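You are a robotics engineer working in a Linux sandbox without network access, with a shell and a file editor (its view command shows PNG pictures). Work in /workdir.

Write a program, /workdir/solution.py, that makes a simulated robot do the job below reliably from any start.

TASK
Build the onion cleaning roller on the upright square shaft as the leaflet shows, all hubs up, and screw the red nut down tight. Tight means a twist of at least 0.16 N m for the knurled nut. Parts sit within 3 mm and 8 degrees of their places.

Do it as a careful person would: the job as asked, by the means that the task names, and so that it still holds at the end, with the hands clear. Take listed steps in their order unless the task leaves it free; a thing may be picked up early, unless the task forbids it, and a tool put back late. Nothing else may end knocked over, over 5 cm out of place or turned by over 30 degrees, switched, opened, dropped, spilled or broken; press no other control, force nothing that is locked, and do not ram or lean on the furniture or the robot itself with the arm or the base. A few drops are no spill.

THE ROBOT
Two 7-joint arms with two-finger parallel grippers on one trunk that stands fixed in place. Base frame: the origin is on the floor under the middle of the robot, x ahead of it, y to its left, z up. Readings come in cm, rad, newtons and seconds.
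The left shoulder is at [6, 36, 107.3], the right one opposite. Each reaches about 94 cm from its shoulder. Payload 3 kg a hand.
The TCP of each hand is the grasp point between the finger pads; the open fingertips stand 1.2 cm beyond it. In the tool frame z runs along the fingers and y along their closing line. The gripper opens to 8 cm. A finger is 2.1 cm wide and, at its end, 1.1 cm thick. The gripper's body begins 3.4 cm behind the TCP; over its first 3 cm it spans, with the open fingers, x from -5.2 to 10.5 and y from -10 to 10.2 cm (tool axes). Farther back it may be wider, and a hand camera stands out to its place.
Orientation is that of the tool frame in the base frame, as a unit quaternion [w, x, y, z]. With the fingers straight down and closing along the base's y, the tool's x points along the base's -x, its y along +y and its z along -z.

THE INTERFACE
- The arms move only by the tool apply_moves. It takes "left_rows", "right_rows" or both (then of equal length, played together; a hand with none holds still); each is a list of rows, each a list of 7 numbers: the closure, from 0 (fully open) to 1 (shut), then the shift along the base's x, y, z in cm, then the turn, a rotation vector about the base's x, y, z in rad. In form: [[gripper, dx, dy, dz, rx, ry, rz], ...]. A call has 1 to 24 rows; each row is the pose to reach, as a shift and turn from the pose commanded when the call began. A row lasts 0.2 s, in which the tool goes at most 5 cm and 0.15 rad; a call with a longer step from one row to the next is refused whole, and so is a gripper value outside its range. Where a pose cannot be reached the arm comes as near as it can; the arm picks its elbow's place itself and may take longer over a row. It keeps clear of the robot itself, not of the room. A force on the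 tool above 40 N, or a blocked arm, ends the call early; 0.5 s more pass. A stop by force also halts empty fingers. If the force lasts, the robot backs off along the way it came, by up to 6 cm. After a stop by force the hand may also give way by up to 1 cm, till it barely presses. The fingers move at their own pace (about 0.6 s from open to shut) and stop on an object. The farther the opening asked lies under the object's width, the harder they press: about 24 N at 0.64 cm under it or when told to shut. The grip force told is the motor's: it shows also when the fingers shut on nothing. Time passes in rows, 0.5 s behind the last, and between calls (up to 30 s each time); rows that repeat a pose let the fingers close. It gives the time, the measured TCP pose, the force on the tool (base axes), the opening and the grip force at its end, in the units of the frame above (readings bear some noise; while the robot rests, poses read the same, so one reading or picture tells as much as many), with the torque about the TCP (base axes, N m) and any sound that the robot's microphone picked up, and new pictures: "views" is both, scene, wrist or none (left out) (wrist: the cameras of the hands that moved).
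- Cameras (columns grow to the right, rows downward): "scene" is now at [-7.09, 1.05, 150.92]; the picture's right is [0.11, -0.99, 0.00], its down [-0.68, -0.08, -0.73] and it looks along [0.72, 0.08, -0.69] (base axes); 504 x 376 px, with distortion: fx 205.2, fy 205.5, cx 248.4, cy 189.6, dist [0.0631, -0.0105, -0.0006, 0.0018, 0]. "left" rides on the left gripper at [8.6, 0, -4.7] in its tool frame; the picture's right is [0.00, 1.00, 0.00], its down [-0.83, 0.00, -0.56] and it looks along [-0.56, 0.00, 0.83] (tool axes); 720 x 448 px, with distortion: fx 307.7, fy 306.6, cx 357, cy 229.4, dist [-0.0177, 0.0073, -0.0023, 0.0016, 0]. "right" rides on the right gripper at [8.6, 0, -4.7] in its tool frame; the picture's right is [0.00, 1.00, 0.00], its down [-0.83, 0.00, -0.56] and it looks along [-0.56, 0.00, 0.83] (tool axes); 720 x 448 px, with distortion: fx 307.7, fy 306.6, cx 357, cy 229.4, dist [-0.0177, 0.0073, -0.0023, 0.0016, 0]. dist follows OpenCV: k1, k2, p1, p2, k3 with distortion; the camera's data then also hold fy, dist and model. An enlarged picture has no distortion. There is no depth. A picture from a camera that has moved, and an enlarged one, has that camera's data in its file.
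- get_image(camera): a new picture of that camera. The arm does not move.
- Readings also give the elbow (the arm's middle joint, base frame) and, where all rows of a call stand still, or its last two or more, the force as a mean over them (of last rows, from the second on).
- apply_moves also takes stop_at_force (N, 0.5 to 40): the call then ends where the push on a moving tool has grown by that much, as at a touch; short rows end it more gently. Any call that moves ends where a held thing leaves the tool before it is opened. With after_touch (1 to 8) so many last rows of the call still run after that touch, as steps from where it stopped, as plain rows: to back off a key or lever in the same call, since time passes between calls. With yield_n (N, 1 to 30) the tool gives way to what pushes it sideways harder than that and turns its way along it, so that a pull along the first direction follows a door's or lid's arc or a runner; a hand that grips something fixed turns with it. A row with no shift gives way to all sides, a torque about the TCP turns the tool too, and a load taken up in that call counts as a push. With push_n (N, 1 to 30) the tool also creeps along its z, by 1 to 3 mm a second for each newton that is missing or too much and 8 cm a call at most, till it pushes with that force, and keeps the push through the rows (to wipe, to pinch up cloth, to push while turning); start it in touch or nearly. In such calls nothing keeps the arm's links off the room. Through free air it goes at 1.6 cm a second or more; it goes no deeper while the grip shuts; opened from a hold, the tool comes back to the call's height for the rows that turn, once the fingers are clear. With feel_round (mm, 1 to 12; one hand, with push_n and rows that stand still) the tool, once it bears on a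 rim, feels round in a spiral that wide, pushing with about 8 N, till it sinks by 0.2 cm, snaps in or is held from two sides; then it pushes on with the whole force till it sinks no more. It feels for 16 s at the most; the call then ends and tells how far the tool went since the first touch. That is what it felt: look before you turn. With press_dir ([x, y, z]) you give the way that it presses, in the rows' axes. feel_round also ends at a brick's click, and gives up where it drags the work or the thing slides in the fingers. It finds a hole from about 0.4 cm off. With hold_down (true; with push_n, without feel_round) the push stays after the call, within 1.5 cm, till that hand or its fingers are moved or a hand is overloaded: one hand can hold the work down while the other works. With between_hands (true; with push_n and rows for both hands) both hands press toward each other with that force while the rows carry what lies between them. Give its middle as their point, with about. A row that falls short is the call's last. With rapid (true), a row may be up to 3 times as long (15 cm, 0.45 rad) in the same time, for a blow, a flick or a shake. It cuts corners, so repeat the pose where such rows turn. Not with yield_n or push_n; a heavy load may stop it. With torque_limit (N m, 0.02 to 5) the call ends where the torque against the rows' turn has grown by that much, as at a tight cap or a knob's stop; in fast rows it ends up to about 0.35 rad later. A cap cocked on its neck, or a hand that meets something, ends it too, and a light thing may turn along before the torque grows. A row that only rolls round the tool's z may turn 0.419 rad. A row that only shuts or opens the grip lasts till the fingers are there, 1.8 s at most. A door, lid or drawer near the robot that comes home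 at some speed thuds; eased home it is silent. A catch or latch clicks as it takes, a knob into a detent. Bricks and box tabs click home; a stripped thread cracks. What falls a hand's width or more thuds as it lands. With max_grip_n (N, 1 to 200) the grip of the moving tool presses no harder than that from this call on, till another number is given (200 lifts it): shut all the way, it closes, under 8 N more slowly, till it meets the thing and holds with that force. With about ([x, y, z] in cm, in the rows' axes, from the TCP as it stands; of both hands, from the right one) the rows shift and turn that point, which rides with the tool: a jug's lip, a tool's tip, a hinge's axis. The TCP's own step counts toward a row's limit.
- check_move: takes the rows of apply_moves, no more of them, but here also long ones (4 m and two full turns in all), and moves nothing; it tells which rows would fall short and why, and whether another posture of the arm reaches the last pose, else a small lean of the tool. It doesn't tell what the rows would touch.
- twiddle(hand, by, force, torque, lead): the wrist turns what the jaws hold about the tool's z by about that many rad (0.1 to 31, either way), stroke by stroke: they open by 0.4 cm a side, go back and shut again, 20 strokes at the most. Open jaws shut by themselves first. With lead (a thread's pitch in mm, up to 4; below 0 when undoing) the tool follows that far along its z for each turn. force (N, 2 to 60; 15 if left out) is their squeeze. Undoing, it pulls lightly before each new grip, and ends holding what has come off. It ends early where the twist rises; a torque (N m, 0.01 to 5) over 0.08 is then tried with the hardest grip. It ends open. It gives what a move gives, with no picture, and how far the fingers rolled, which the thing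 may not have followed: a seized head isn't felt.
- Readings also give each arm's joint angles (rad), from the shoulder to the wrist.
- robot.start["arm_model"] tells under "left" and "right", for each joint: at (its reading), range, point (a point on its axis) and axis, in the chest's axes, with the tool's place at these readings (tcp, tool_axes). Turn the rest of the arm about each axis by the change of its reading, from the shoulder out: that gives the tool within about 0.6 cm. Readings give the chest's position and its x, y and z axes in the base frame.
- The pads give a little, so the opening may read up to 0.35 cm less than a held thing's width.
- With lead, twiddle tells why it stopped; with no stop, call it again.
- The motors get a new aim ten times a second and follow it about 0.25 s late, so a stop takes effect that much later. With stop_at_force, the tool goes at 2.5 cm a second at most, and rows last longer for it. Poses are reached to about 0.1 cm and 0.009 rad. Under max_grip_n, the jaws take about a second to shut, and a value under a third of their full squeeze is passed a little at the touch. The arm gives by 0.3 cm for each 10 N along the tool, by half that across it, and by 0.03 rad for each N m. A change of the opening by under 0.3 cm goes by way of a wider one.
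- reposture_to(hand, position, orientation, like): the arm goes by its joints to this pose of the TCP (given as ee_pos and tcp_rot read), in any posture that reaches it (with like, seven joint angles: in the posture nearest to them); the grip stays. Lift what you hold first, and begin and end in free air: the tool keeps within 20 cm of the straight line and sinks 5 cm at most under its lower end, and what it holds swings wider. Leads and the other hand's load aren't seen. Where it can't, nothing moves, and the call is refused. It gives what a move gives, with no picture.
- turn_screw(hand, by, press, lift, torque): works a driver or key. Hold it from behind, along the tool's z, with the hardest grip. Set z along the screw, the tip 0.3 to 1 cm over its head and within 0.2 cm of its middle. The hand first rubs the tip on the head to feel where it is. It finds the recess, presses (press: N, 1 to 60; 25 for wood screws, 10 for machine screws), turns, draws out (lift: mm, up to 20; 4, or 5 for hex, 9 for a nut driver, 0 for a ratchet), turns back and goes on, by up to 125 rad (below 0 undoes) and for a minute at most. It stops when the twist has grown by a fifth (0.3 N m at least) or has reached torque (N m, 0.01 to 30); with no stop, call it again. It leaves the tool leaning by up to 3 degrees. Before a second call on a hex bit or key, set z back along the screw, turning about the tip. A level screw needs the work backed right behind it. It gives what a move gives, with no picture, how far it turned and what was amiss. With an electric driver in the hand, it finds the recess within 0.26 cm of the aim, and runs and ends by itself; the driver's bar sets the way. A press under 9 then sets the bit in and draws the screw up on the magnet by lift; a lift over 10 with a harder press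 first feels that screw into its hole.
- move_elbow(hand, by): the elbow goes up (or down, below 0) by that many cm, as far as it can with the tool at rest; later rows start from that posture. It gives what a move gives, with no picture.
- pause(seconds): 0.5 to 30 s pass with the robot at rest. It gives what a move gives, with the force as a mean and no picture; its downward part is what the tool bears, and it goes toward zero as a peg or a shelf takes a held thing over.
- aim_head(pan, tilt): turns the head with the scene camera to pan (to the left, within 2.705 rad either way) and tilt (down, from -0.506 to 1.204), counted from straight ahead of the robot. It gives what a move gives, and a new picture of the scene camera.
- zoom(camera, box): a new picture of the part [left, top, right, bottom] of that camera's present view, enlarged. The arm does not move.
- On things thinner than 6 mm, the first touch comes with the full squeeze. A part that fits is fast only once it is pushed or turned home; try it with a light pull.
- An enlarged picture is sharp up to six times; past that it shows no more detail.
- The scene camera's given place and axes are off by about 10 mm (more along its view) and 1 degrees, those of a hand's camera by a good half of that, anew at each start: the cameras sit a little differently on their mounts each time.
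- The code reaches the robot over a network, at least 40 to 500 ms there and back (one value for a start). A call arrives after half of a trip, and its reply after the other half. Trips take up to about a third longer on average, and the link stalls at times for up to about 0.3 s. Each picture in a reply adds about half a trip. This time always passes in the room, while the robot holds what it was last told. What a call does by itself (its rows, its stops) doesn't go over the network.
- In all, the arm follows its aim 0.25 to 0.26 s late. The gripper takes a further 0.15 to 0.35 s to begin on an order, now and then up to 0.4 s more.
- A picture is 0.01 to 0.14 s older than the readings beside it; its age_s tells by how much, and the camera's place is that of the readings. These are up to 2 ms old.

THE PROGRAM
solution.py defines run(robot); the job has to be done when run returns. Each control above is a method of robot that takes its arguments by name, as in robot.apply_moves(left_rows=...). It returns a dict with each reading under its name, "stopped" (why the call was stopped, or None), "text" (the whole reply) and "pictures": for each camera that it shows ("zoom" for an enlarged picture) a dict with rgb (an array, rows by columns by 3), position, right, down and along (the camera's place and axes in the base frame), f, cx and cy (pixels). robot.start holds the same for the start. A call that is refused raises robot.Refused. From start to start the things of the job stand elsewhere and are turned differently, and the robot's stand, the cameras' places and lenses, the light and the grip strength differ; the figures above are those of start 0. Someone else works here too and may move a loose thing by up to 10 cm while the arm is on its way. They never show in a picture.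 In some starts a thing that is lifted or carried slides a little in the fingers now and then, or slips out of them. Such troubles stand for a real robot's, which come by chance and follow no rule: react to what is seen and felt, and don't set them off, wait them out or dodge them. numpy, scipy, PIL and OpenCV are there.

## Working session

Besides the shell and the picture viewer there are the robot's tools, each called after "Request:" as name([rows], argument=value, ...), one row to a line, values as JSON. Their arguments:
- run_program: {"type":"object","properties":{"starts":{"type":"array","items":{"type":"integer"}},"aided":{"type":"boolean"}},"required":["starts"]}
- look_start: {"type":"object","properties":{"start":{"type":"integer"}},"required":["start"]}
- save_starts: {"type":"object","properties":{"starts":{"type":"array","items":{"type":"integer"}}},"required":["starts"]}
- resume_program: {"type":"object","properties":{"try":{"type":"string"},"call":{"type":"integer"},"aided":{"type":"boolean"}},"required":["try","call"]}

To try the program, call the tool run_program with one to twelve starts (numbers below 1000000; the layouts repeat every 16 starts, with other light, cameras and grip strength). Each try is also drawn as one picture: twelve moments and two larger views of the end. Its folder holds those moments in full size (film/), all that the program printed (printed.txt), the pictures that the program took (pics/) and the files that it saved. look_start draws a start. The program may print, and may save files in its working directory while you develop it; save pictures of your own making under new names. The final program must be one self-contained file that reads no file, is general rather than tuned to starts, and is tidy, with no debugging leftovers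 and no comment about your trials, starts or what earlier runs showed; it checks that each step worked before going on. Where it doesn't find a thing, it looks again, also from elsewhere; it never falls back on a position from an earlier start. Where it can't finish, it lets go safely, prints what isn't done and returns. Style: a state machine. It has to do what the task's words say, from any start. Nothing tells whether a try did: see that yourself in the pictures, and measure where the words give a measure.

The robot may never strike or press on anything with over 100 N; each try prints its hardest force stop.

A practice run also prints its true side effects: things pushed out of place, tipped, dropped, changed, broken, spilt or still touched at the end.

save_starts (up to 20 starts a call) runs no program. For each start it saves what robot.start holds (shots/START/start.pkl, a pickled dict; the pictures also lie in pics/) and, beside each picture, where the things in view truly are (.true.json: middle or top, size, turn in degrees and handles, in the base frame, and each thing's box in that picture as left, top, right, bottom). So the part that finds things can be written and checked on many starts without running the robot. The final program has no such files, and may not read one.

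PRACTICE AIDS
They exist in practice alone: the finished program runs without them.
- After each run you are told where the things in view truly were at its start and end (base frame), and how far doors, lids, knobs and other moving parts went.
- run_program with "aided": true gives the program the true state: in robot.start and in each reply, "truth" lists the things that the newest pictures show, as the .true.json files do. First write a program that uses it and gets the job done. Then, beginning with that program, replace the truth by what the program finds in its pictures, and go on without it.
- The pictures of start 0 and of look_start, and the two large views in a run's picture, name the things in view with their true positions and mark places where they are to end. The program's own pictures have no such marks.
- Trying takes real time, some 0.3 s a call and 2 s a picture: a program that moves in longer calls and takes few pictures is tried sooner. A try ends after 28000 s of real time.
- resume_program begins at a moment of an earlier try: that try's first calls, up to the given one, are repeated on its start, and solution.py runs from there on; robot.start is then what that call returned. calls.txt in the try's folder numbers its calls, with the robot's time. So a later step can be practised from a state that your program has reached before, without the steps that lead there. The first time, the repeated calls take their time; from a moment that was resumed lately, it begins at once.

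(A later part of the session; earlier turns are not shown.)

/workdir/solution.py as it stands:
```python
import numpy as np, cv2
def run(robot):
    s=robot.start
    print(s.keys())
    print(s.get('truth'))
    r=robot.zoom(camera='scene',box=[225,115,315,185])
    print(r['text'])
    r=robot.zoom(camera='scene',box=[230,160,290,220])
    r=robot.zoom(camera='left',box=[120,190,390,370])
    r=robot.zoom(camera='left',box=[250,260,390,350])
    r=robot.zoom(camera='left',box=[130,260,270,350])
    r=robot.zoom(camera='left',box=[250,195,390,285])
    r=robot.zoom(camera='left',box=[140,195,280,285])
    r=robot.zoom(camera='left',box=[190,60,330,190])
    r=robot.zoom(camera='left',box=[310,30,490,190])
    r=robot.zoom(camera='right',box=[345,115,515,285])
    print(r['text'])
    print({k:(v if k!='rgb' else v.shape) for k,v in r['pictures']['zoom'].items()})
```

View /workdir/runs/003_start0/film.png

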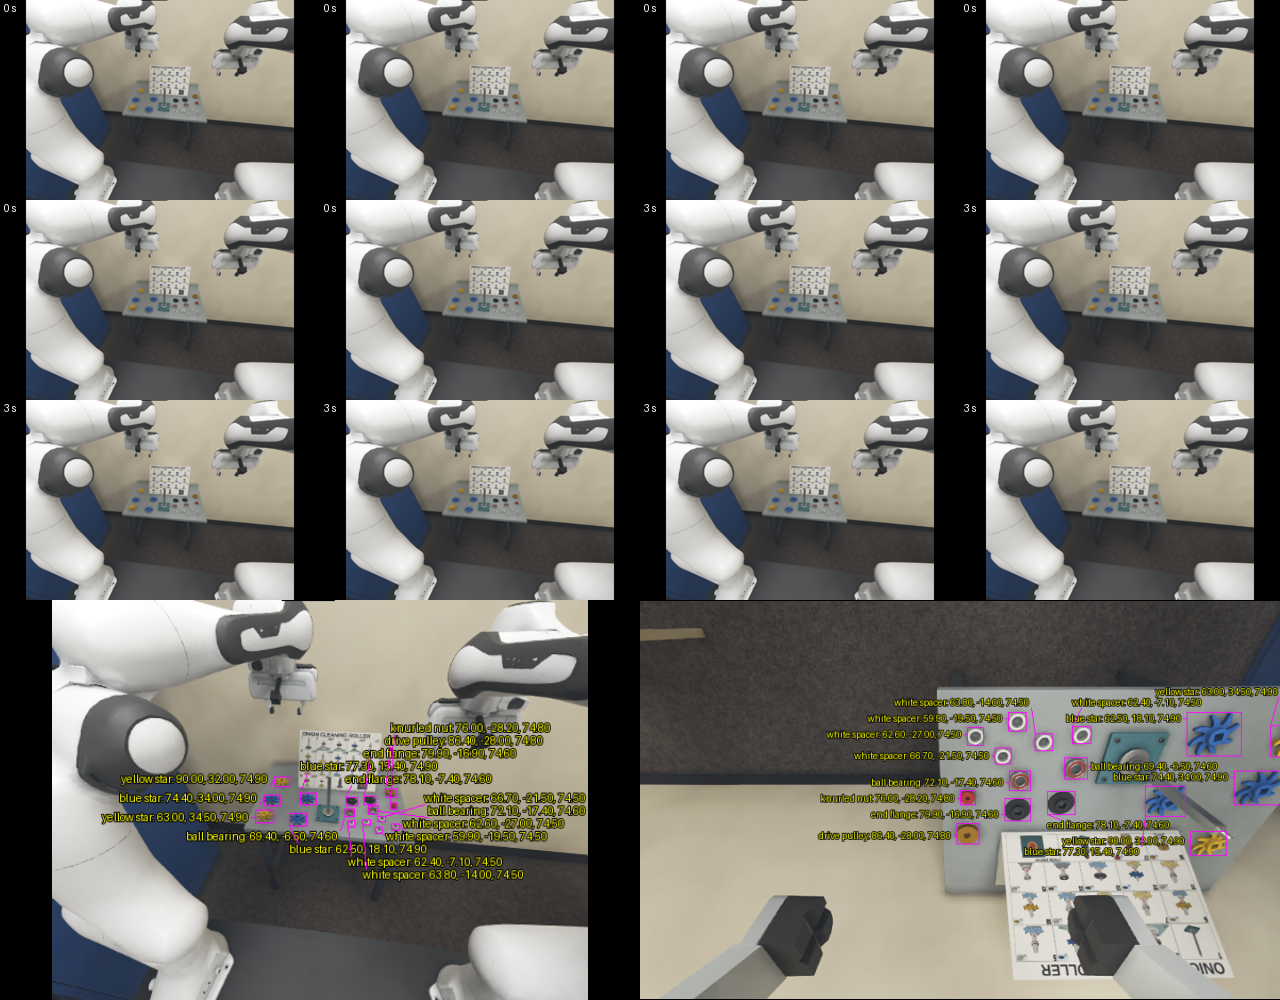

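```bash
cd /workdir; mkdir -p v; cat > mont.py <<'EOF'
import sys, cv2, numpy as np
# mont.py out cols scale [rot] files...
out=sys.argv[1]; cols=int(sys.argv[2]); sc=float(sys.argv[3]); fs=sys.argv[4:]
rot=False
if fs[0]=='rot': rot=True; fs=fs[1:]
ims=[]
for f in fs:
    im=cv2.imread(f)
    if rot: im=im[::-1,::-1].copy()
    im=cv2.resize(im,None,fx=sc,fy=sc,interpolation=cv2.INTER_AREA if sc<1 else cv2.INTER_CUBIC)
    cv2.putText(im,'/'.join(f.split('/')[-3:]).replace('/pics',''),(3,12),0,0.4,(0,255,255),1)
    ims.append(im)
h=max(i.shape[0] for i in ims); w=max(i.shape[1] for i in ims)
rows=(len(ims)+cols-1)//cols
M=np.zeros((rows*h,cols*w,3),np.uint8)
for k,i in enumerate(ims): M[k//cols*h:k//cols*h+i.shape[0],k%cols*w:k%cols*w+i.shape[1]]=i
cv2.imwrite(out,M)
EOF
P=runs/003_start0/pics; python3 mont.py v/a.png 2 1 rot $P/004_zoom.png $P/005_zoom.png $P/006_zoom.png $P/007_zoom.png; python3 mont.py v/b.png 2 1 $P/001_zoom.png $P/002_zoom.png $P/008_zoom.png $P/009_zoom.png $P/010_zoom.png
```

```text
(no output)
```

View /workdir/v/a.png

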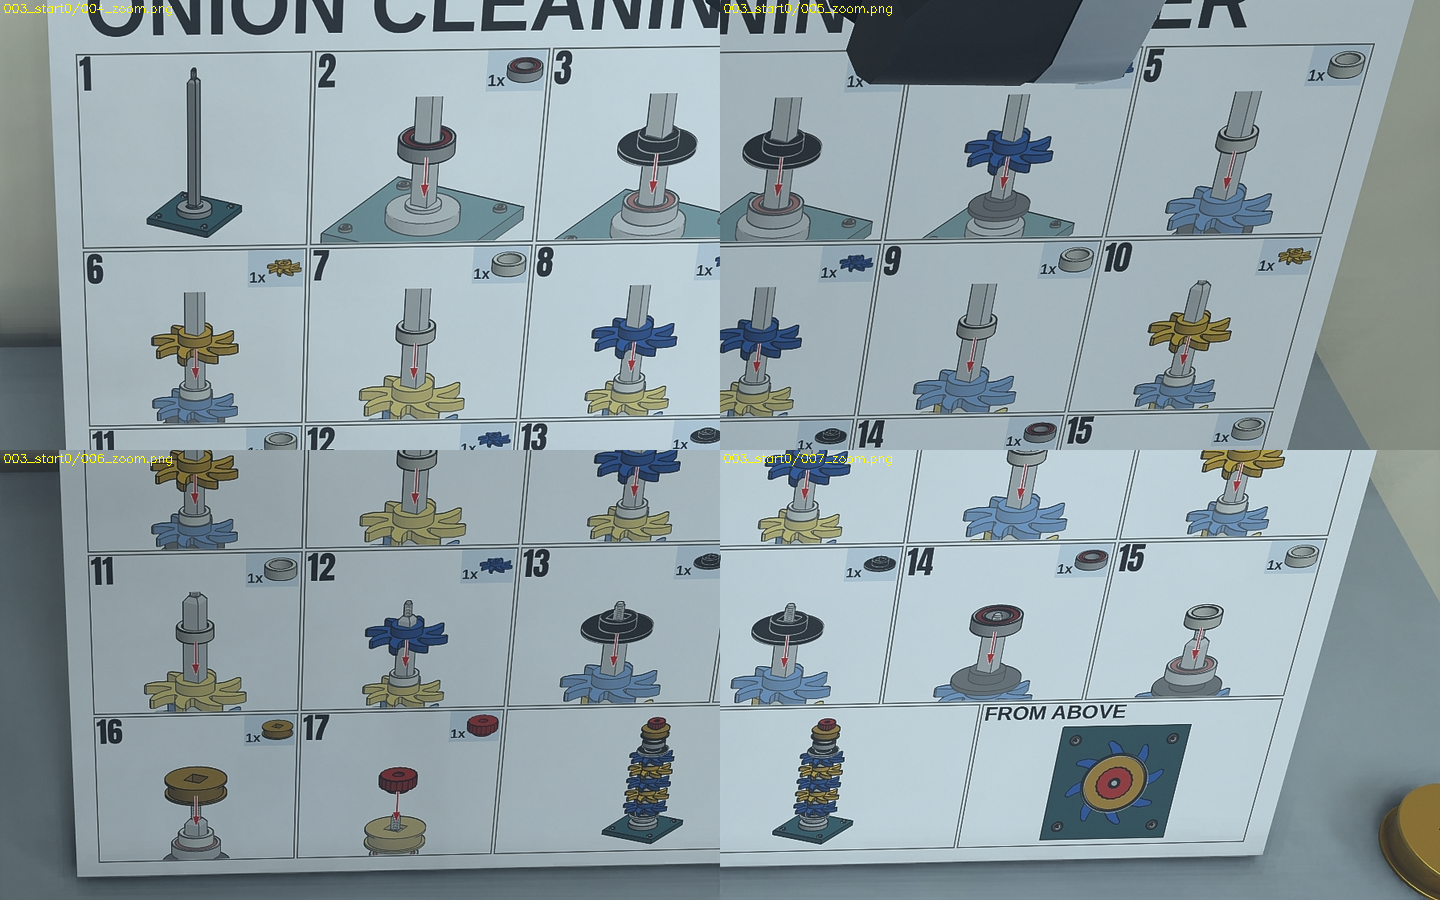

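View /workdir/v/b.png

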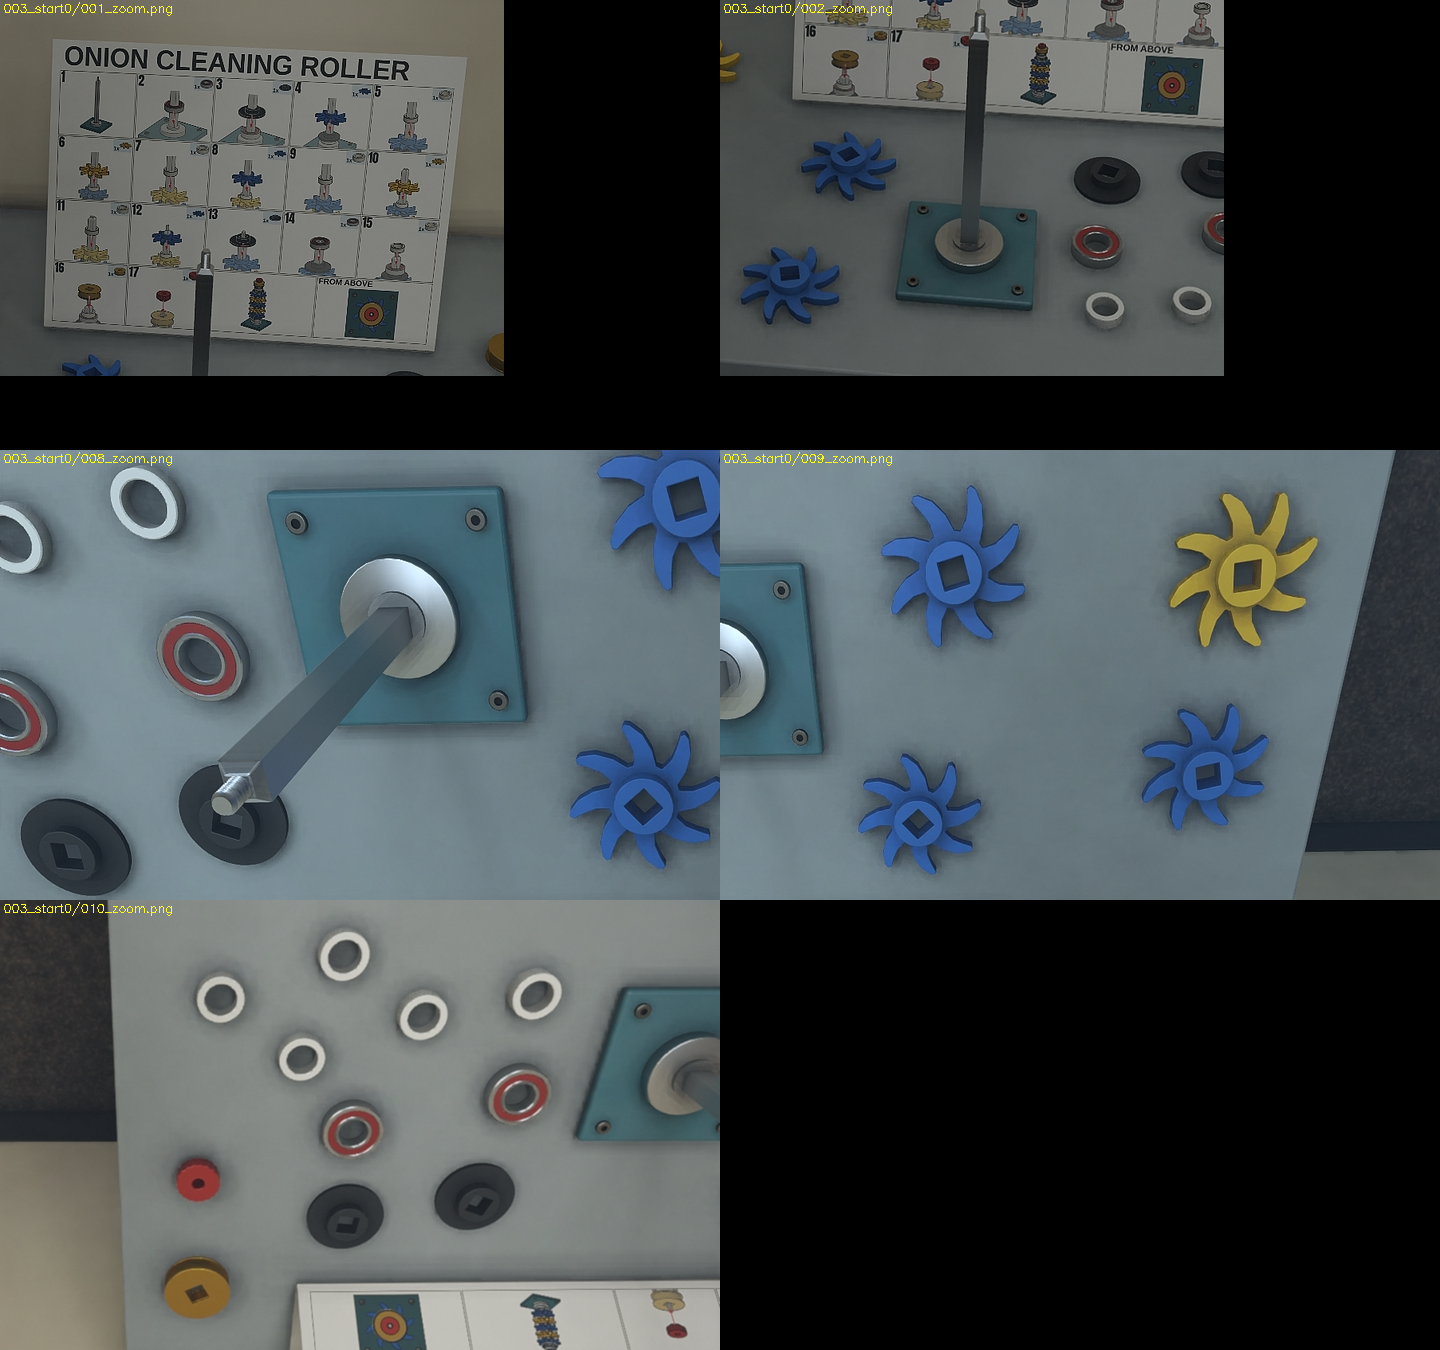

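```bash
cd /workdir; python3 mont.py v/a.png 4 0.8 $(for i in $(seq 0 15); do echo shots/$i/pics/000_scene.png; done); python3 mont.py v/b.png 2 1 shots/14/pics/000_scene.png shots/14/pics/000_left.png shots/14/pics/000_right.png shots/12/pics/000_left.png
```

```text
(no output)
```

View /workdir/v/a.png

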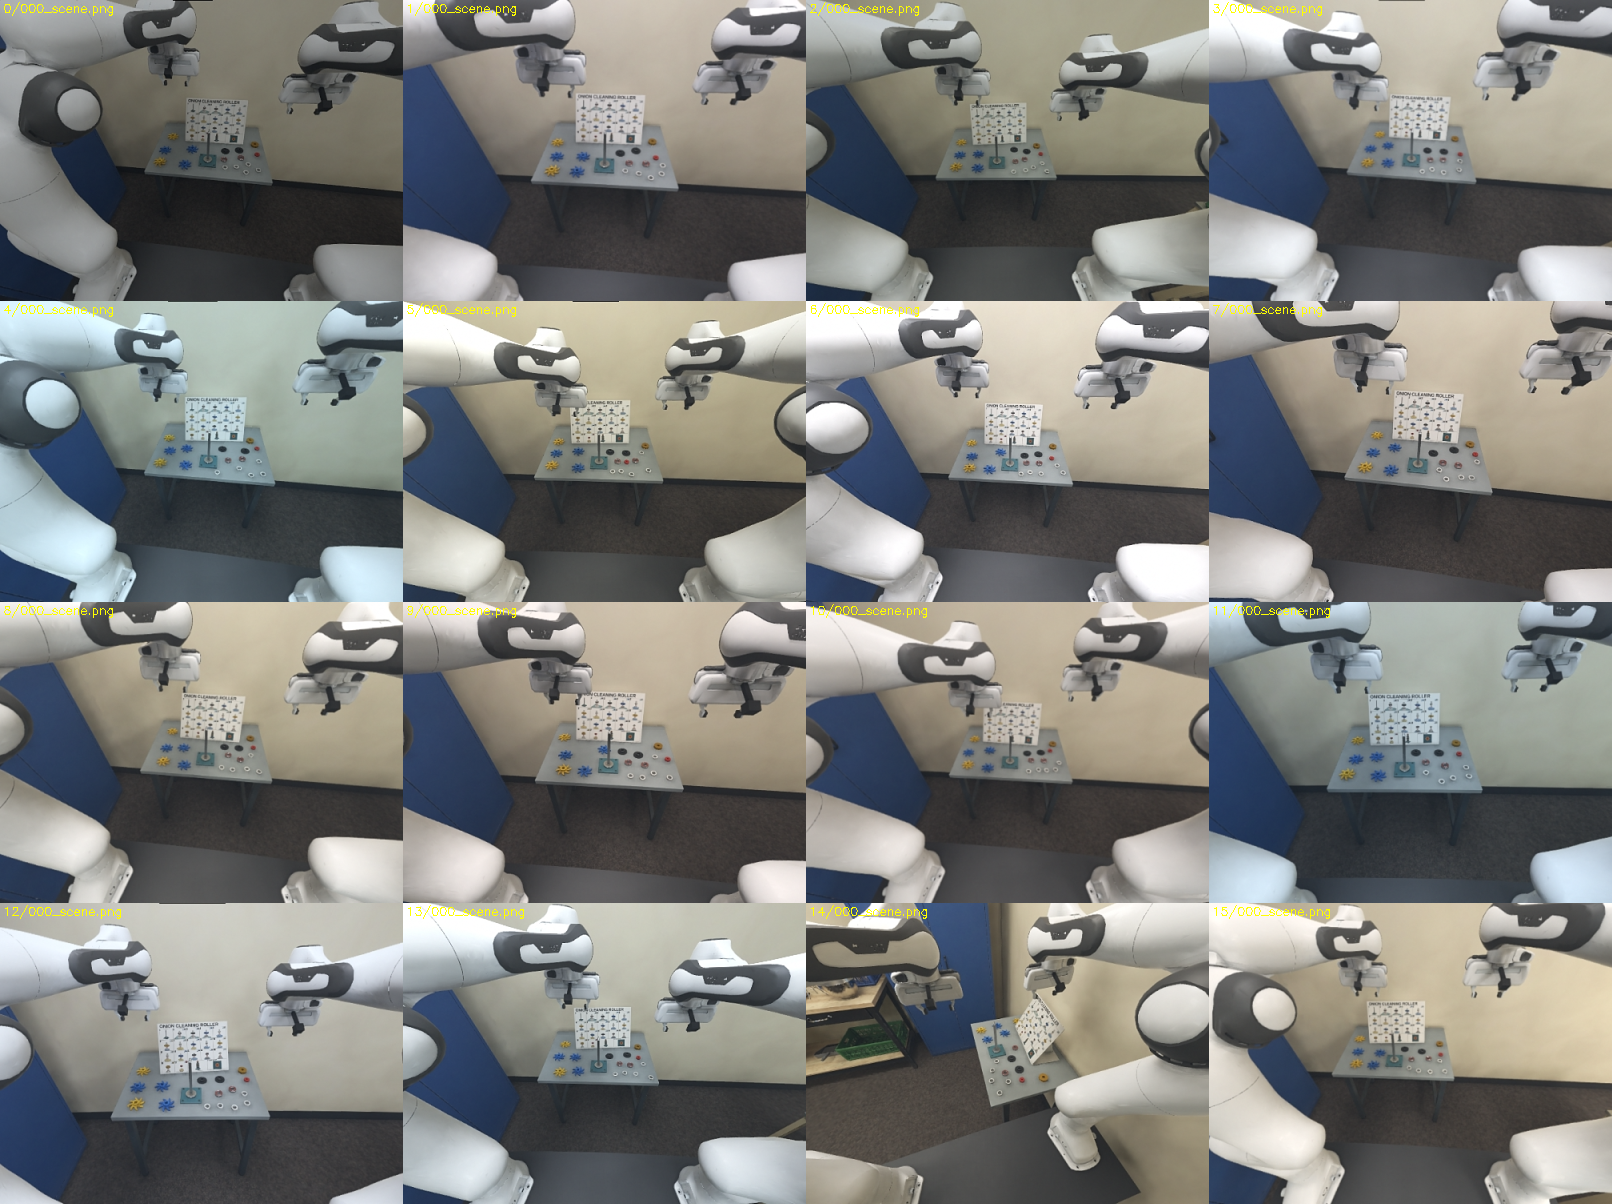

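View /workdir/v/b.png

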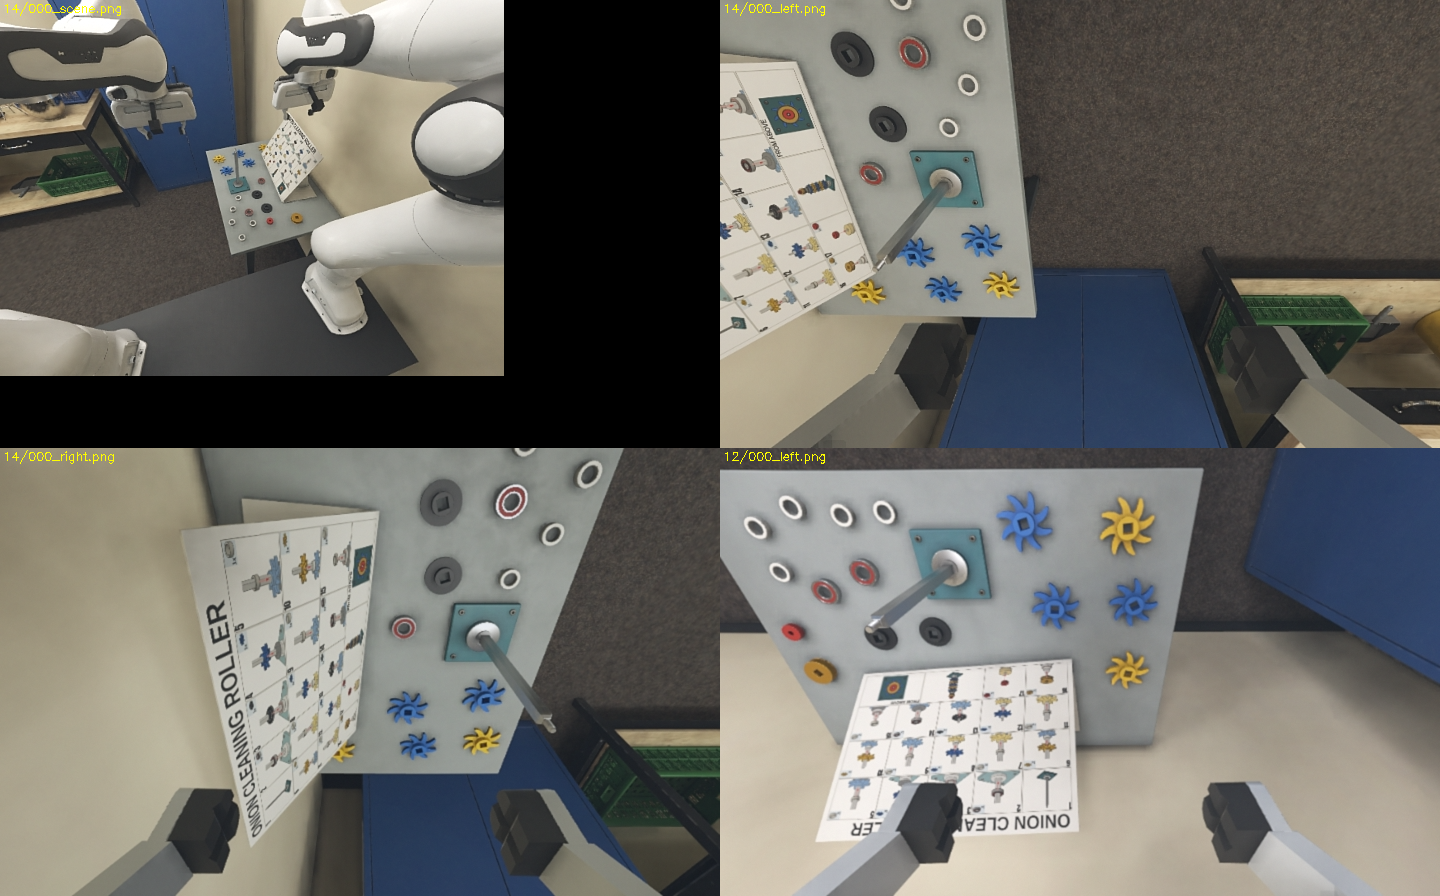

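```bash
cd /workdir; mkdir -p dev; cat > dev/lib.py <<'EOF'
import numpy as np, cv2, pickle, time
from scipy.spatial.transform import Rotation as Rot
np.set_printoptions(precision=3, suppress=True, linewidth=160)
DOWN=np.diag([-1.,1,-1])
def Rz(a): return Rot.from_rotvec([0,0,a]).as_matrix()
def Ry(a): return Rot.from_rotvec([0,a,0]).as_matrix()
def Rx(a): return Rot.from_rotvec([a,0,0]).as_matrix()
def q2R(q): return Rot.from_quat([q[1],q[2],q[3],q[0]]).as_matrix()
def R2q(R):
    q=Rot.from_matrix(R).as_quat(); return [float(q[3]),float(q[0]),float(q[1]),float(q[2])]
class Bot:
    def __init__(s,robot):
        s.r=robot; s.st=dict(robot.start); s.g={'left':0.,'right':0.}; s.log=[]
    def upd(s,r):
        for k,v in r.items():
            if k!='pictures': s.st[k]=v
        return r
    def pos(s,h): return np.array(s.st[h+'_ee_pos'],float)
    def rot(s,h): return q2R(s.st[h+'_tcp_rot'])
    def rows(s,h,p,R,g,step=4.,turn=.13,n=None):
        d=np.array(p)-s.pos(h) if p is not None else np.zeros(3)
        w=Rot.from_matrix(R@s.rot(h).T).as_rotvec() if R is not None else np.zeros(3)
        if n is None: n=max(1,int(np.ceil(max(np.linalg.norm(d)/step,np.linalg.norm(w)/turn))))
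        return [[float(g)]+[float(x) for x in d*k/n]+[float(x) for x in w*k/n] for k in range(1,n+1)]
    def go(s,h,p=None,R=None,g=None,step=4.,turn=.13,hold=0,**kw):
        if g is not None: s.g[h]=g
        while True:
            rows=s.rows(h,p,R,s.g[h],step,turn)
            last=len(rows)+hold<=24
            rows=rows+[rows[-1]]*hold if last else rows[:min(24,len(rows)-1)]
            r=s.upd(s.r.apply_moves(**{h+'_rows':rows},**kw))
            if last or r['stopped']: break
        if r['stopped']: print('STOP',h,r['stopped'])
        return r
    def show(s,h,tag=''):
        t=s.st
        print(tag,'t',t['t'],h,t[h+'_ee_pos'],t[h+'_tcp_rot'],'F',t[h+'_wrist_force'],'T',t[h+'_wrist_torque'],'w',t[h+'_gripper_width'],'gf',t[h+'_grasp_force'],'q',t[h+'_joint angles'])
    def keep(s,h,pic,tag):
        s.log.append(dict(hand=h,tag=tag,pic=pic,st={k:v for k,v in s.st.items() if k not in('arm_model','pictures')}))
        return pic
    def pic(s,h,tag=''):
        r=s.upd(s.r.get_image(camera=h)); return s.keep(h,r['pictures'][h],tag)
    def zoom(s,h,box,tag=''):
        r=s.upd(s.r.zoom(camera=h,box=[float(b) for b in box])); return s.keep(h,r['pictures']['zoom'],tag)
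    def campx(s,h,P):
        q=s.rot(h).T@(np.array(P)-s.pos(h))-[8.6,0,-4.7]
        c=np.array([[0,1,0],[-.8268,0,-.5625],[-.5625,0,.8268]])@q
        return np.array([357+307.7*c[0]/c[2],229.4+306.6*c[1]/c[2]]),c[2]
    def zoomat(s,h,P,span,tag=''):
        u,d=s.campx(h,P); hh=max(37.5,span/d*307.7/2); w=hh*1.6
        x=np.clip(u[0],w,720-w); y=np.clip(u[1],hh,448-hh)
        return s.zoom(h,[x-w,y-hh,x+w,y+hh],tag)
    def save(s,n='log.pkl'): pickle.dump(s.log,open(n,'wb'))
EOF
cat > dev/geo.py <<'EOF'
import numpy as np, cv2, pickle, json
def ray(p,u,v):
    if 'dist' in p:
        K=np.array([[p['f'],0,p['cx']],[0,p['fy'],p['cy']],[0,0,1]])
        x,y=cv2.undistortPoints(np.array([[[u,v]]],float),K,np.array(p['dist'],float))[0,0]
    else: x,y=(u-p['cx'])/p['f'],(v-p['cy'])/p['f']
    d=x*np.array(p['right'])+y*np.array(p['down'])+np.array(p['along'])
    return np.array(p['position']),d/np.linalg.norm(d)
def onz(p,u,v,z):
    o,d=ray(p,u,v); return o+d*(z-o[2])/d[2]
def tri(rs):
    A=sum(np.eye(3)-np.outer(d,d) for o,d in rs); b=sum((np.eye(3)-np.outer(d,d))@o for o,d in rs)
    return np.linalg.solve(A,b)
EOF
python3 - <<'EOF'
import sys; sys.path.insert(0,'dev')
from geo import *
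P='runs/003_start0/pics/'
L=json.load(open(P+'008_zoom.json')); S=json.load(open(P+'002_zoom.json'))
print('base',onz(L,399,166,76), 'tip',tri([ray(L,222,352),ray(S,260,12)]))
for u,v in [(295,73),(475,70),(498,251)]: print(onz(L,u,v,75))
L=json.load(open(P+'000_left.json')); S=json.load(open(P+'001_zoom.json'))
print(onz(L,377,200,74),onz(S,45,327,74),onz(S,435,351,74))
print(tri([ray(L,383,359),ray(S,53,40)]),tri([ray(L,131,360),ray(S,466,57)]))
for u,v in [(9,20),(517,8),(457,280)]: print(onz(L,u,v,74))
EOF
```

```text
base [66.83335662  4.99459519 76.        ] tip [67.8417394   3.99338194 97.29081955]
[62.91859061  0.51192253 75.        ]
[62.7839764   8.94766233 75.        ]
[71.19408937  9.14540921 75.        ]
[85.30432868 23.33387628 74.        ] [84.70012179 21.46053076 74.        ] [ 85.4309862  -20.22653886  74.        ]
[108.57303426  23.88865203  95.13134651] [104.18227997 -20.54561494  98.07650033]
[ 54.841768   -32.96577985  74.        ]
[53.35742564 42.57268337 74.        ]
[107.64971905  43.79230169  74.        ]
```

```bash
cd /workdir; cat > dev/e1.py <<'EOF'
def run(robot):
    b=Bot(robot)
    B=np.array([66.8,4.9,75.]); T=np.array([66.8,4.9,99.5])
    b.go('right',[50,-38,120],DOWN)
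    h='left'
    for k,(p,R) in enumerate([([62,8,112],DOWN),([66,10,110],Rz(-1.2)@DOWN),([66,3,110],Rz(1.0)@DOWN),([70,5,110],Rz(2.3)@DOWN),([66,5,108],Ry(.45)@DOWN),([66.8,4.9,105],DOWN)]):
        print(robot.check_move(left_rows=b.rows(h,p,R,0,n=1))['text'])
        r=b.go(h,p,R); b.show(h,str(p)); 
        if k==0: print(r['text'])
        b.pic(h,'full'); b.zoomat(h,B,14,'base'); b.zoomat(h,T,5,'tip')
    r=robot.zoom(camera='scene',box=[200,80,320,170])
    b.go(h,[62.5,22,112],DOWN)
    b.go(h,[62.5,22,88],DOWN); b.show(h)
    b.pic(h,'full'); b.zoomat(h,[62.5,18.1,75],10,'blue')
    b.go(h,[63,34.5,82],DOWN); b.show(h)
    b.pic(h,'full'); b.zoomat(h,[63,34.5,75],10,'yellow')
    b.go(h,[55,34.5,115],DOWN,g=1.0); b.show(h); b.pic(h,'closed')
    h='right'
    b.go(h,[62.4,-12,110],DOWN)
    for nm,P in [('spacer',[63.8,-14,74.5]),('bearing',[72.1,-17.4,74.6]),('flange',[79.9,-16.9,74.6]),('nut',[76,-28.2,74.8]),('pulley',[86.4,-28,74.8])]:
        p=np.array(P)+[-2,0,8]
        print(robot.check_move(right_rows=b.rows(h,p,DOWN,0,n=1))['text'])
        b.go(h,p,DOWN); b.show(h,nm); b.pic(h,'full'); b.zoomat(h,P,7,nm)
    r=robot.zoom(camera='scene',box=[260,120,380,210])
    b.save()
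EOF
cat dev/lib.py dev/e1.py > solution.py
```

```text
(no output)
```

Request:
run_program(starts=[0], aided=true)

```text
start 0: the program ran to its end; ended at 50 s after 63 calls; force stops 0; side effects: none; picture: runs/004_start0/film.png
truly, at the start (base frame, cm): ball bearing middle [69.4, -6.5, 74.6], turned -62.0 degrees; end flange middle [78.1, -7.4, 74.6], turned -111.0 degrees; blue star middle [62.5, 18.1, 74.9], turned -75.0 degrees; white spacer middle [62.4, -7.1, 74.5], turned -69.0 degrees; yellow star middle [63.0, 34.5, 74.9], turned -83.0 degrees; white spacer middle [63.8, -14.0, 74.5], turned -104.0 degrees; blue star middle [74.4, 34.0, 74.9], turned -77.0 degrees; white spacer middle [59.9, -19.5, 74.5], turned -85.0 degrees; yellow star middle [90.0, 32.0, 74.9], turned -78.0 degrees; white spacer middle [62.6, -27.0, 74.5], turned -94.0 degrees; blue star middle [77.3, 15.4, 74.9], turned -49.0 degrees; end flange middle [79.9, -16.9, 74.6], turned -96.0 degrees; ball bearing middle [72.1, -17.4, 74.6], turned -86.0 degrees; white spacer middle [66.7, -21.5, 74.5], turned -89.0 degrees; drive pulley middle [86.4, -28.0, 74.8], turned -63.0 degrees; knurled nut middle [76.0, -28.2, 74.8], turned 94.0 degrees
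truly, at the end (base frame, cm): ball bearing middle [69.4, -6.5, 74.6], turned -62.0 degrees; end flange middle [78.1, -7.4, 74.6], turned -111.0 degrees; blue star middle [62.5, 18.1, 74.9], turned -75.0 degrees; white spacer middle [62.4, -7.1, 74.5], turned -69.0 degrees; yellow star middle [63.0, 34.5, 74.9], turned -83.0 degrees; white spacer middle [63.8, -14.0, 74.5], turned -104.0 degrees; blue star middle [74.4, 34.0, 74.9], turned -77.0 degrees; white spacer middle [59.9, -19.5, 74.5], turned -85.0 degrees; yellow star middle [90.0, 32.0, 74.9], turned -78.0 degrees; white spacer middle [62.6, -27.0, 74.5], turned -94.0 degrees; blue star middle [77.3, 15.4, 74.9], turned -49.0 degrees; end flange middle [79.9, -16.9, 74.6], turned -96.0 degrees; ball bearing middle [72.1, -17.4, 74.6], turned -86.0 degrees; white spacer middle [66.7, -21.5, 74.5], turned -89.0 degrees; drive pulley middle [86.4, -28.0, 74.8], turned -63.0 degrees; knurled nut middle [76.0, -28.2, 74.8], turned 94.0 degrees
73, -0.084, 1.257, -0.744]
every row is in reach
[66, 3, 110] t 11.9 left [65.99, 2.93, 110.11] [0.001, -0.48, 0.877, 0.001] F [1.4, 0.8, 0.2] T [-0.01, 0.04, -0.01] w 7.99 gf 0.1 q [0.485, 0.422, 0.026, 1.41, -0.014, 1.309, 1.513]
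left hand would fall short: row 1 (row 1: joint 7 at its end (1 is at the shoulder); short by 0.6 cm and 0.175 rad; another posture of the arm reaches the last pose)
[70, 5, 110] t 16.8 left [69.38, 4.65, 109.87] [0.0, 0.873, -0.489, 0.0] F [0.4, 0.2, 0.3] T [-0.06, 0.01, 0.02] w 7.99 gf 0.0 q [1.164, 1.431, -1.972, 1.189, 1.587, 1.995, 2.072]
every row is in reach
[66, 5, 108] t 22.6 left [65.96, 4.89, 108.03] [-0.222, -0.002, 0.975, 0.0] F [-0.7, -0.5, 0.1] T [0.0, 0.05, 0.02] w 7.99 gf 0.2 q [0.81, 1.288, -1.756, 0.635, 1.634, 2.349, 0.194]
every row is in reach
[66.8, 4.9, 105] t 25.2 left [66.83, 5.0, 105.07] [-0.002, 0.0, 1.0, -0.004] F [0.0, -1.0, 0.1] T [-0.02, -0.03, 0.03] w 7.99 gf 0.1 q [1.316, 1.494, -1.911, 1.424, 1.548, 1.923, -0.124]
 t 30.0 left [62.58, 21.89, 88.06] [0.0, -0.002, 1.0, 0.003] F [-0.1, 0.0, 0.3] T [0.0, -0.01, 0.02] w 7.99 gf 0.1 q [1.464, 1.443, -1.538, 1.986, 1.463, 1.485, -0.511]
 t 32.5 left [63.02, 34.54, 81.96] [-0.001, 0.0, 1.0, -0.001] F [0.0, 0.2, -0.9] T [0.0, -0.02, 0.02] w 7.99 gf 0.0 q [1.25, 1.431, -1.403, 2.025, 1.518, 1.363, -0.757]
 t 35.5 left [55.14, 34.69, 115.0] [0.0, -0.001, 1.0, -0.001] F [0.3, 0.0, 0.4] T [-0.02, 0.04, 0.02] w 0.03 gf 18.8 q [1.436, 1.182, -2.051, 2.012, 1.004, 1.798, -0.737]
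every row is in reach
spacer t 40.4 right [61.68, -14.08, 82.45] [0.0, -0.001, 1.0, 0.0] F [-0.3, 0.5, 0.5] T [-0.02, -0.03, 0.0] w 7.99 gf 0.1 q [0.194, 0.532, 0.18, 2.03, -0.162, 0.593, 0.482]
every row is in reach
bearing t 42.5 right [70.09, -17.33, 82.56] [-0.002, -0.001, 1.0, 0.0] F [-0.3, 0.2, -0.1] T [0.03, -0.01, -0.01] w 7.99 gf 0.0 q [0.14, 0.693, 0.159, 1.73, -0.148, 0.735, 0.372]
every row is in reach
flange t 44.4 right [77.81, -16.93, 82.59] [0.002, -0.001, 1.0, 0.0] F [-0.7, 0.3, 0.4] T [-0.03, -0.01, -0.02] w 7.99 gf 0.0 q [0.155, 0.916, 0.143, 1.318, -0.145, 0.915, 0.33]
every row is in reach
nut t 46.5 right [74.06, -28.09, 82.79] [0.004, 0.004, 1.0, 0.005] F [-0.5, 0.6, -0.2] T [-0.07, -0.01, -0.01] w 7.99 gf 0.1 q [-0.007, 0.728, 0.138, 1.658, -0.119, 0.757, 0.188]
every row is in reach
pulley t 48.7 right [84.38, -27.98, 82.68] [-0.003, -0.001, 1.0, -0.001] F [0.5, 0.5, -0.9] T [0.02, -0.02, 0.01] w 7.99 gf 0.0 q [0.042, 1.131, 0.117, 0.909, -0.119, 1.114, 0.143]
```

```bash
cd /workdir; D=$(ls -d runs/* | tail -1); ls $D $D/pics | grep -v json | tr '\n' ' '; cat $D/printed.txt
```

```text
runs/004_start0: calls.txt film film.png log.pkl pics printed.txt solution.py  runs/004_start0/pics: 000_left.png 000_right.png 000_scene.png 004_left.png 005_zoom.png 006_zoom.png 010_left.png 011_zoom.png 012_zoom.png 016_left.png 017_zoom.png 018_zoom.png 021_left.png 022_zoom.png 024_zoom.png 028_left.png 029_zoom.png 030_zoom.png 033_left.png 034_zoom.png 035_zoom.png 036_zoom.png 040_left.png 041_zoom.png 043_left.png 044_zoom.png 047_left.png 051_right.png 052_zoom.png 056_right.png 057_zoom.png 060_right.png 061_zoom.png 065_right.png 066_zoom.png 069_right.png 070_zoom.png 071_zoom.png every row is in reach
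[62, 8, 112] t 2.9 left [61.9, 7.97, 112.0] [0.0, -0.001, 1.0, 0.001] F [0.6, -0.3, -0.1] T [-0.01, -0.01, 0.01] w 7.99 gf 0.1 q [0.314, 0.213, 0.168, 1.669, -0.038, 1.265, 0.492]
t: 2.9
left_ee_pos: [61.9, 7.97, 112.0]
left_tcp_rot: [0.0, -0.001, 1.0, 0.001]
left_wrist_force: [0.6, -0.3, -0.1]
left_wrist_torque: [-0.01, -0.01, 0.01]
left_gripper_width: 7.99
left_grasp_force: 0.1
left_joint angles: [0.314, 0.213, 0.168, 1.669, -0.038, 1.265, 0.492]
left_elbow: [19.39, 30.13, 136.59]
right_ee_pos: [49.96, -38.03, 119.95]
right_tcp_rot: [0.0, 0.0, 1.0, 0.0]
right_wrist_force: [-0.4, 0.2, -0.3]
right_wrist_torque: [-0.01, -0.02, 0.0]
right_gripper_width: 7.99
right_grasp_force: 0.1
right_joint angles: [-0.035, -0.38, -0.01, 2.138, -0.003, 1.382, -0.044]
right_elbow: [2.16, -36.05, 139.89]
left joints allow a turn about the tool's z of: [4.189, -1.571]
chest position: [0.0, 0.01, 107.31]
chest axes: [[1.0, 0.0, 0.0], [0.0, 1.0, -0.0001], [0.0, 0.0001, 1.0]]
head pan, tilt: [0.113, 0.754]
every row is in reach
[66, 10, 110] t 6.7 left [66.12, 10.07, 109.94] [0.0, 0.566, 0.825, -0.001] F [0.3, 0.1, 0.0] T [-0.04, 0.01, 0.0] w 7.99 gf 0.1 q [0.188, 0.323, 0.257, 1.573, -0.084, 1.257, -0.744]
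every row is in reach
[66, 3, 110] t 11.9 left [65.99, 2.93, 110.11] [0.001, -0.48, 0.877, 0.001] F [1.4, 0.8, 0.2] T [-0.01, 0.04, -0.01] w 7.99 gf 0.1 q [0.485, 0.422, 0.026, 1.41, -0.014, 1.309, 1.513]
left hand would fall short: row 1 (row 1: joint 7 at its end (1 is at the shoulder); short by 0.6 cm and 0.175 rad; another posture of the arm reaches the last pose)
[70, 5, 110] t 16.8 left [69.38, 4.65, 109.87] [0.0, 0.873, -0.489, 0.0] F [0.4, 0.2, 0.3] T [-0.06, 0.01, 0.02] w 7.99 gf 0.0 q [1.164, 1.431, -1.972, 1.189, 1.587, 1.995, 2.072]
every row is in reach
[66, 5, 108] t 22.6 left [65.96, 4.89, 108.03] [-0.222, -0.002, 0.975, 0.0] F [-0.7, -0.5, 0.1] T [0.0, 0.05, 0.02] w 7.99 gf 0.2 q [0.81, 1.288, -1.756, 0.635, 1.634, 2.349, 0.194]
every row is in reach
[66.8, 4.9, 105] t 25.2 left [66.83, 5.0, 105.07] [-0.002, 0.0, 1.0, -0.004] F [0.0, -1.0, 0.1] T [-0.02, -0.03, 0.03] w 7.99 gf 0.1 q [1.316, 1.494, -1.911, 1.424, 1.548, 1.923, -0.124]
 t 30.0 left [62.58, 21.89, 88.06] [0.0, -0.002, 1.0, 0.003] F [-0.1, 0.0, 0.3] T [0.0, -0.01, 0.02] w 7.99 gf 0.1 q [1.464, 1.443, -1.538, 1.986, 1.463, 1.485, -0.511]
 t 32.5 left [63.02, 34.54, 81.96] [-0.001, 0.0, 1.0, -0.001] F [0.0, 0.2, -0.9] T [0.0, -0.02, 0.02] w 7.99 gf 0.0 q [1.25, 1.431, -1.403, 2.025, 1.518, 1.363, -0.757]
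 t 35.5 left [55.14, 34.69, 115.0] [0.0, -0.001, 1.0, -0.001] F [0.3, 0.0, 0.4] T [-0.02, 0.04, 0.02] w 0.03 gf 18.8 q [1.436, 1.182, -2.051, 2.012, 1.004, 1.798, -0.737]
every row is in reach
spacer t 40.4 right [61.68, -14.08, 82.45] [0.0, -0.001, 1.0, 0.0] F [-0.3, 0.5, 0.5] T [-0.02, -0.03, 0.0] w 7.99 gf 0.1 q [0.194, 0.532, 0.18, 2.03, -0.162, 0.593, 0.482]
every row is in reach
bearing t 42.5 right [70.09, -17.33, 82.56] [-0.002, -0.001, 1.0, 0.0] F [-0.3, 0.2, -0.1] T [0.03, -0.01, -0.01] w 7.99 gf 0.0 q [0.14, 0.693, 0.159, 1.73, -0.148, 0.735, 0.372]
every row is in reach
flange t 44.4 right [77.81, -16.93, 82.59] [0.002, -0.001, 1.0, 0.0] F [-0.7, 0.3, 0.4] T [-0.03, -0.01, -0.02] w 7.99 gf 0.0 q [0.155, 0.916, 0.143, 1.318, -0.145, 0.915, 0.33]
every row is in reach
nut t 46.5 right [74.06, -28.09, 82.79] [0.004, 0.004, 1.0, 0.005] F [-0.5, 0.6, -0.2] T [-0.07, -0.01, -0.01] w 7.99 gf 0.1 q [-0.007, 0.728, 0.138, 1.658, -0.119, 0.757, 0.188]
every row is in reach
pulley t 48.7 right [84.38, -27.98, 82.68] [-0.003, -0.001, 1.0, -0.001] F [0.5, 0.5, -0.9] T [0.02, -0.02, 0.01] w 7.99 gf 0.0 q [0.042, 1.131, 0.117, 0.909, -0.119, 1.114, 0.143]
```

```bash
cd /workdir; P=runs/004_start0/pics; python3 mont.py v/a.png 2 1 $P/005_zoom.png $P/012_zoom.png $P/030_zoom.png $P/035_zoom.png $P/033_left.png $P/047_left.png; python3 mont.py v/b.png 2 1 $P/041_zoom.png $P/044_zoom.png $P/052_zoom.png $P/057_zoom.png $P/061_zoom.png $P/066_zoom.png $P/070_zoom.png $P/071_zoom.png
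```

```text
(no output)
```

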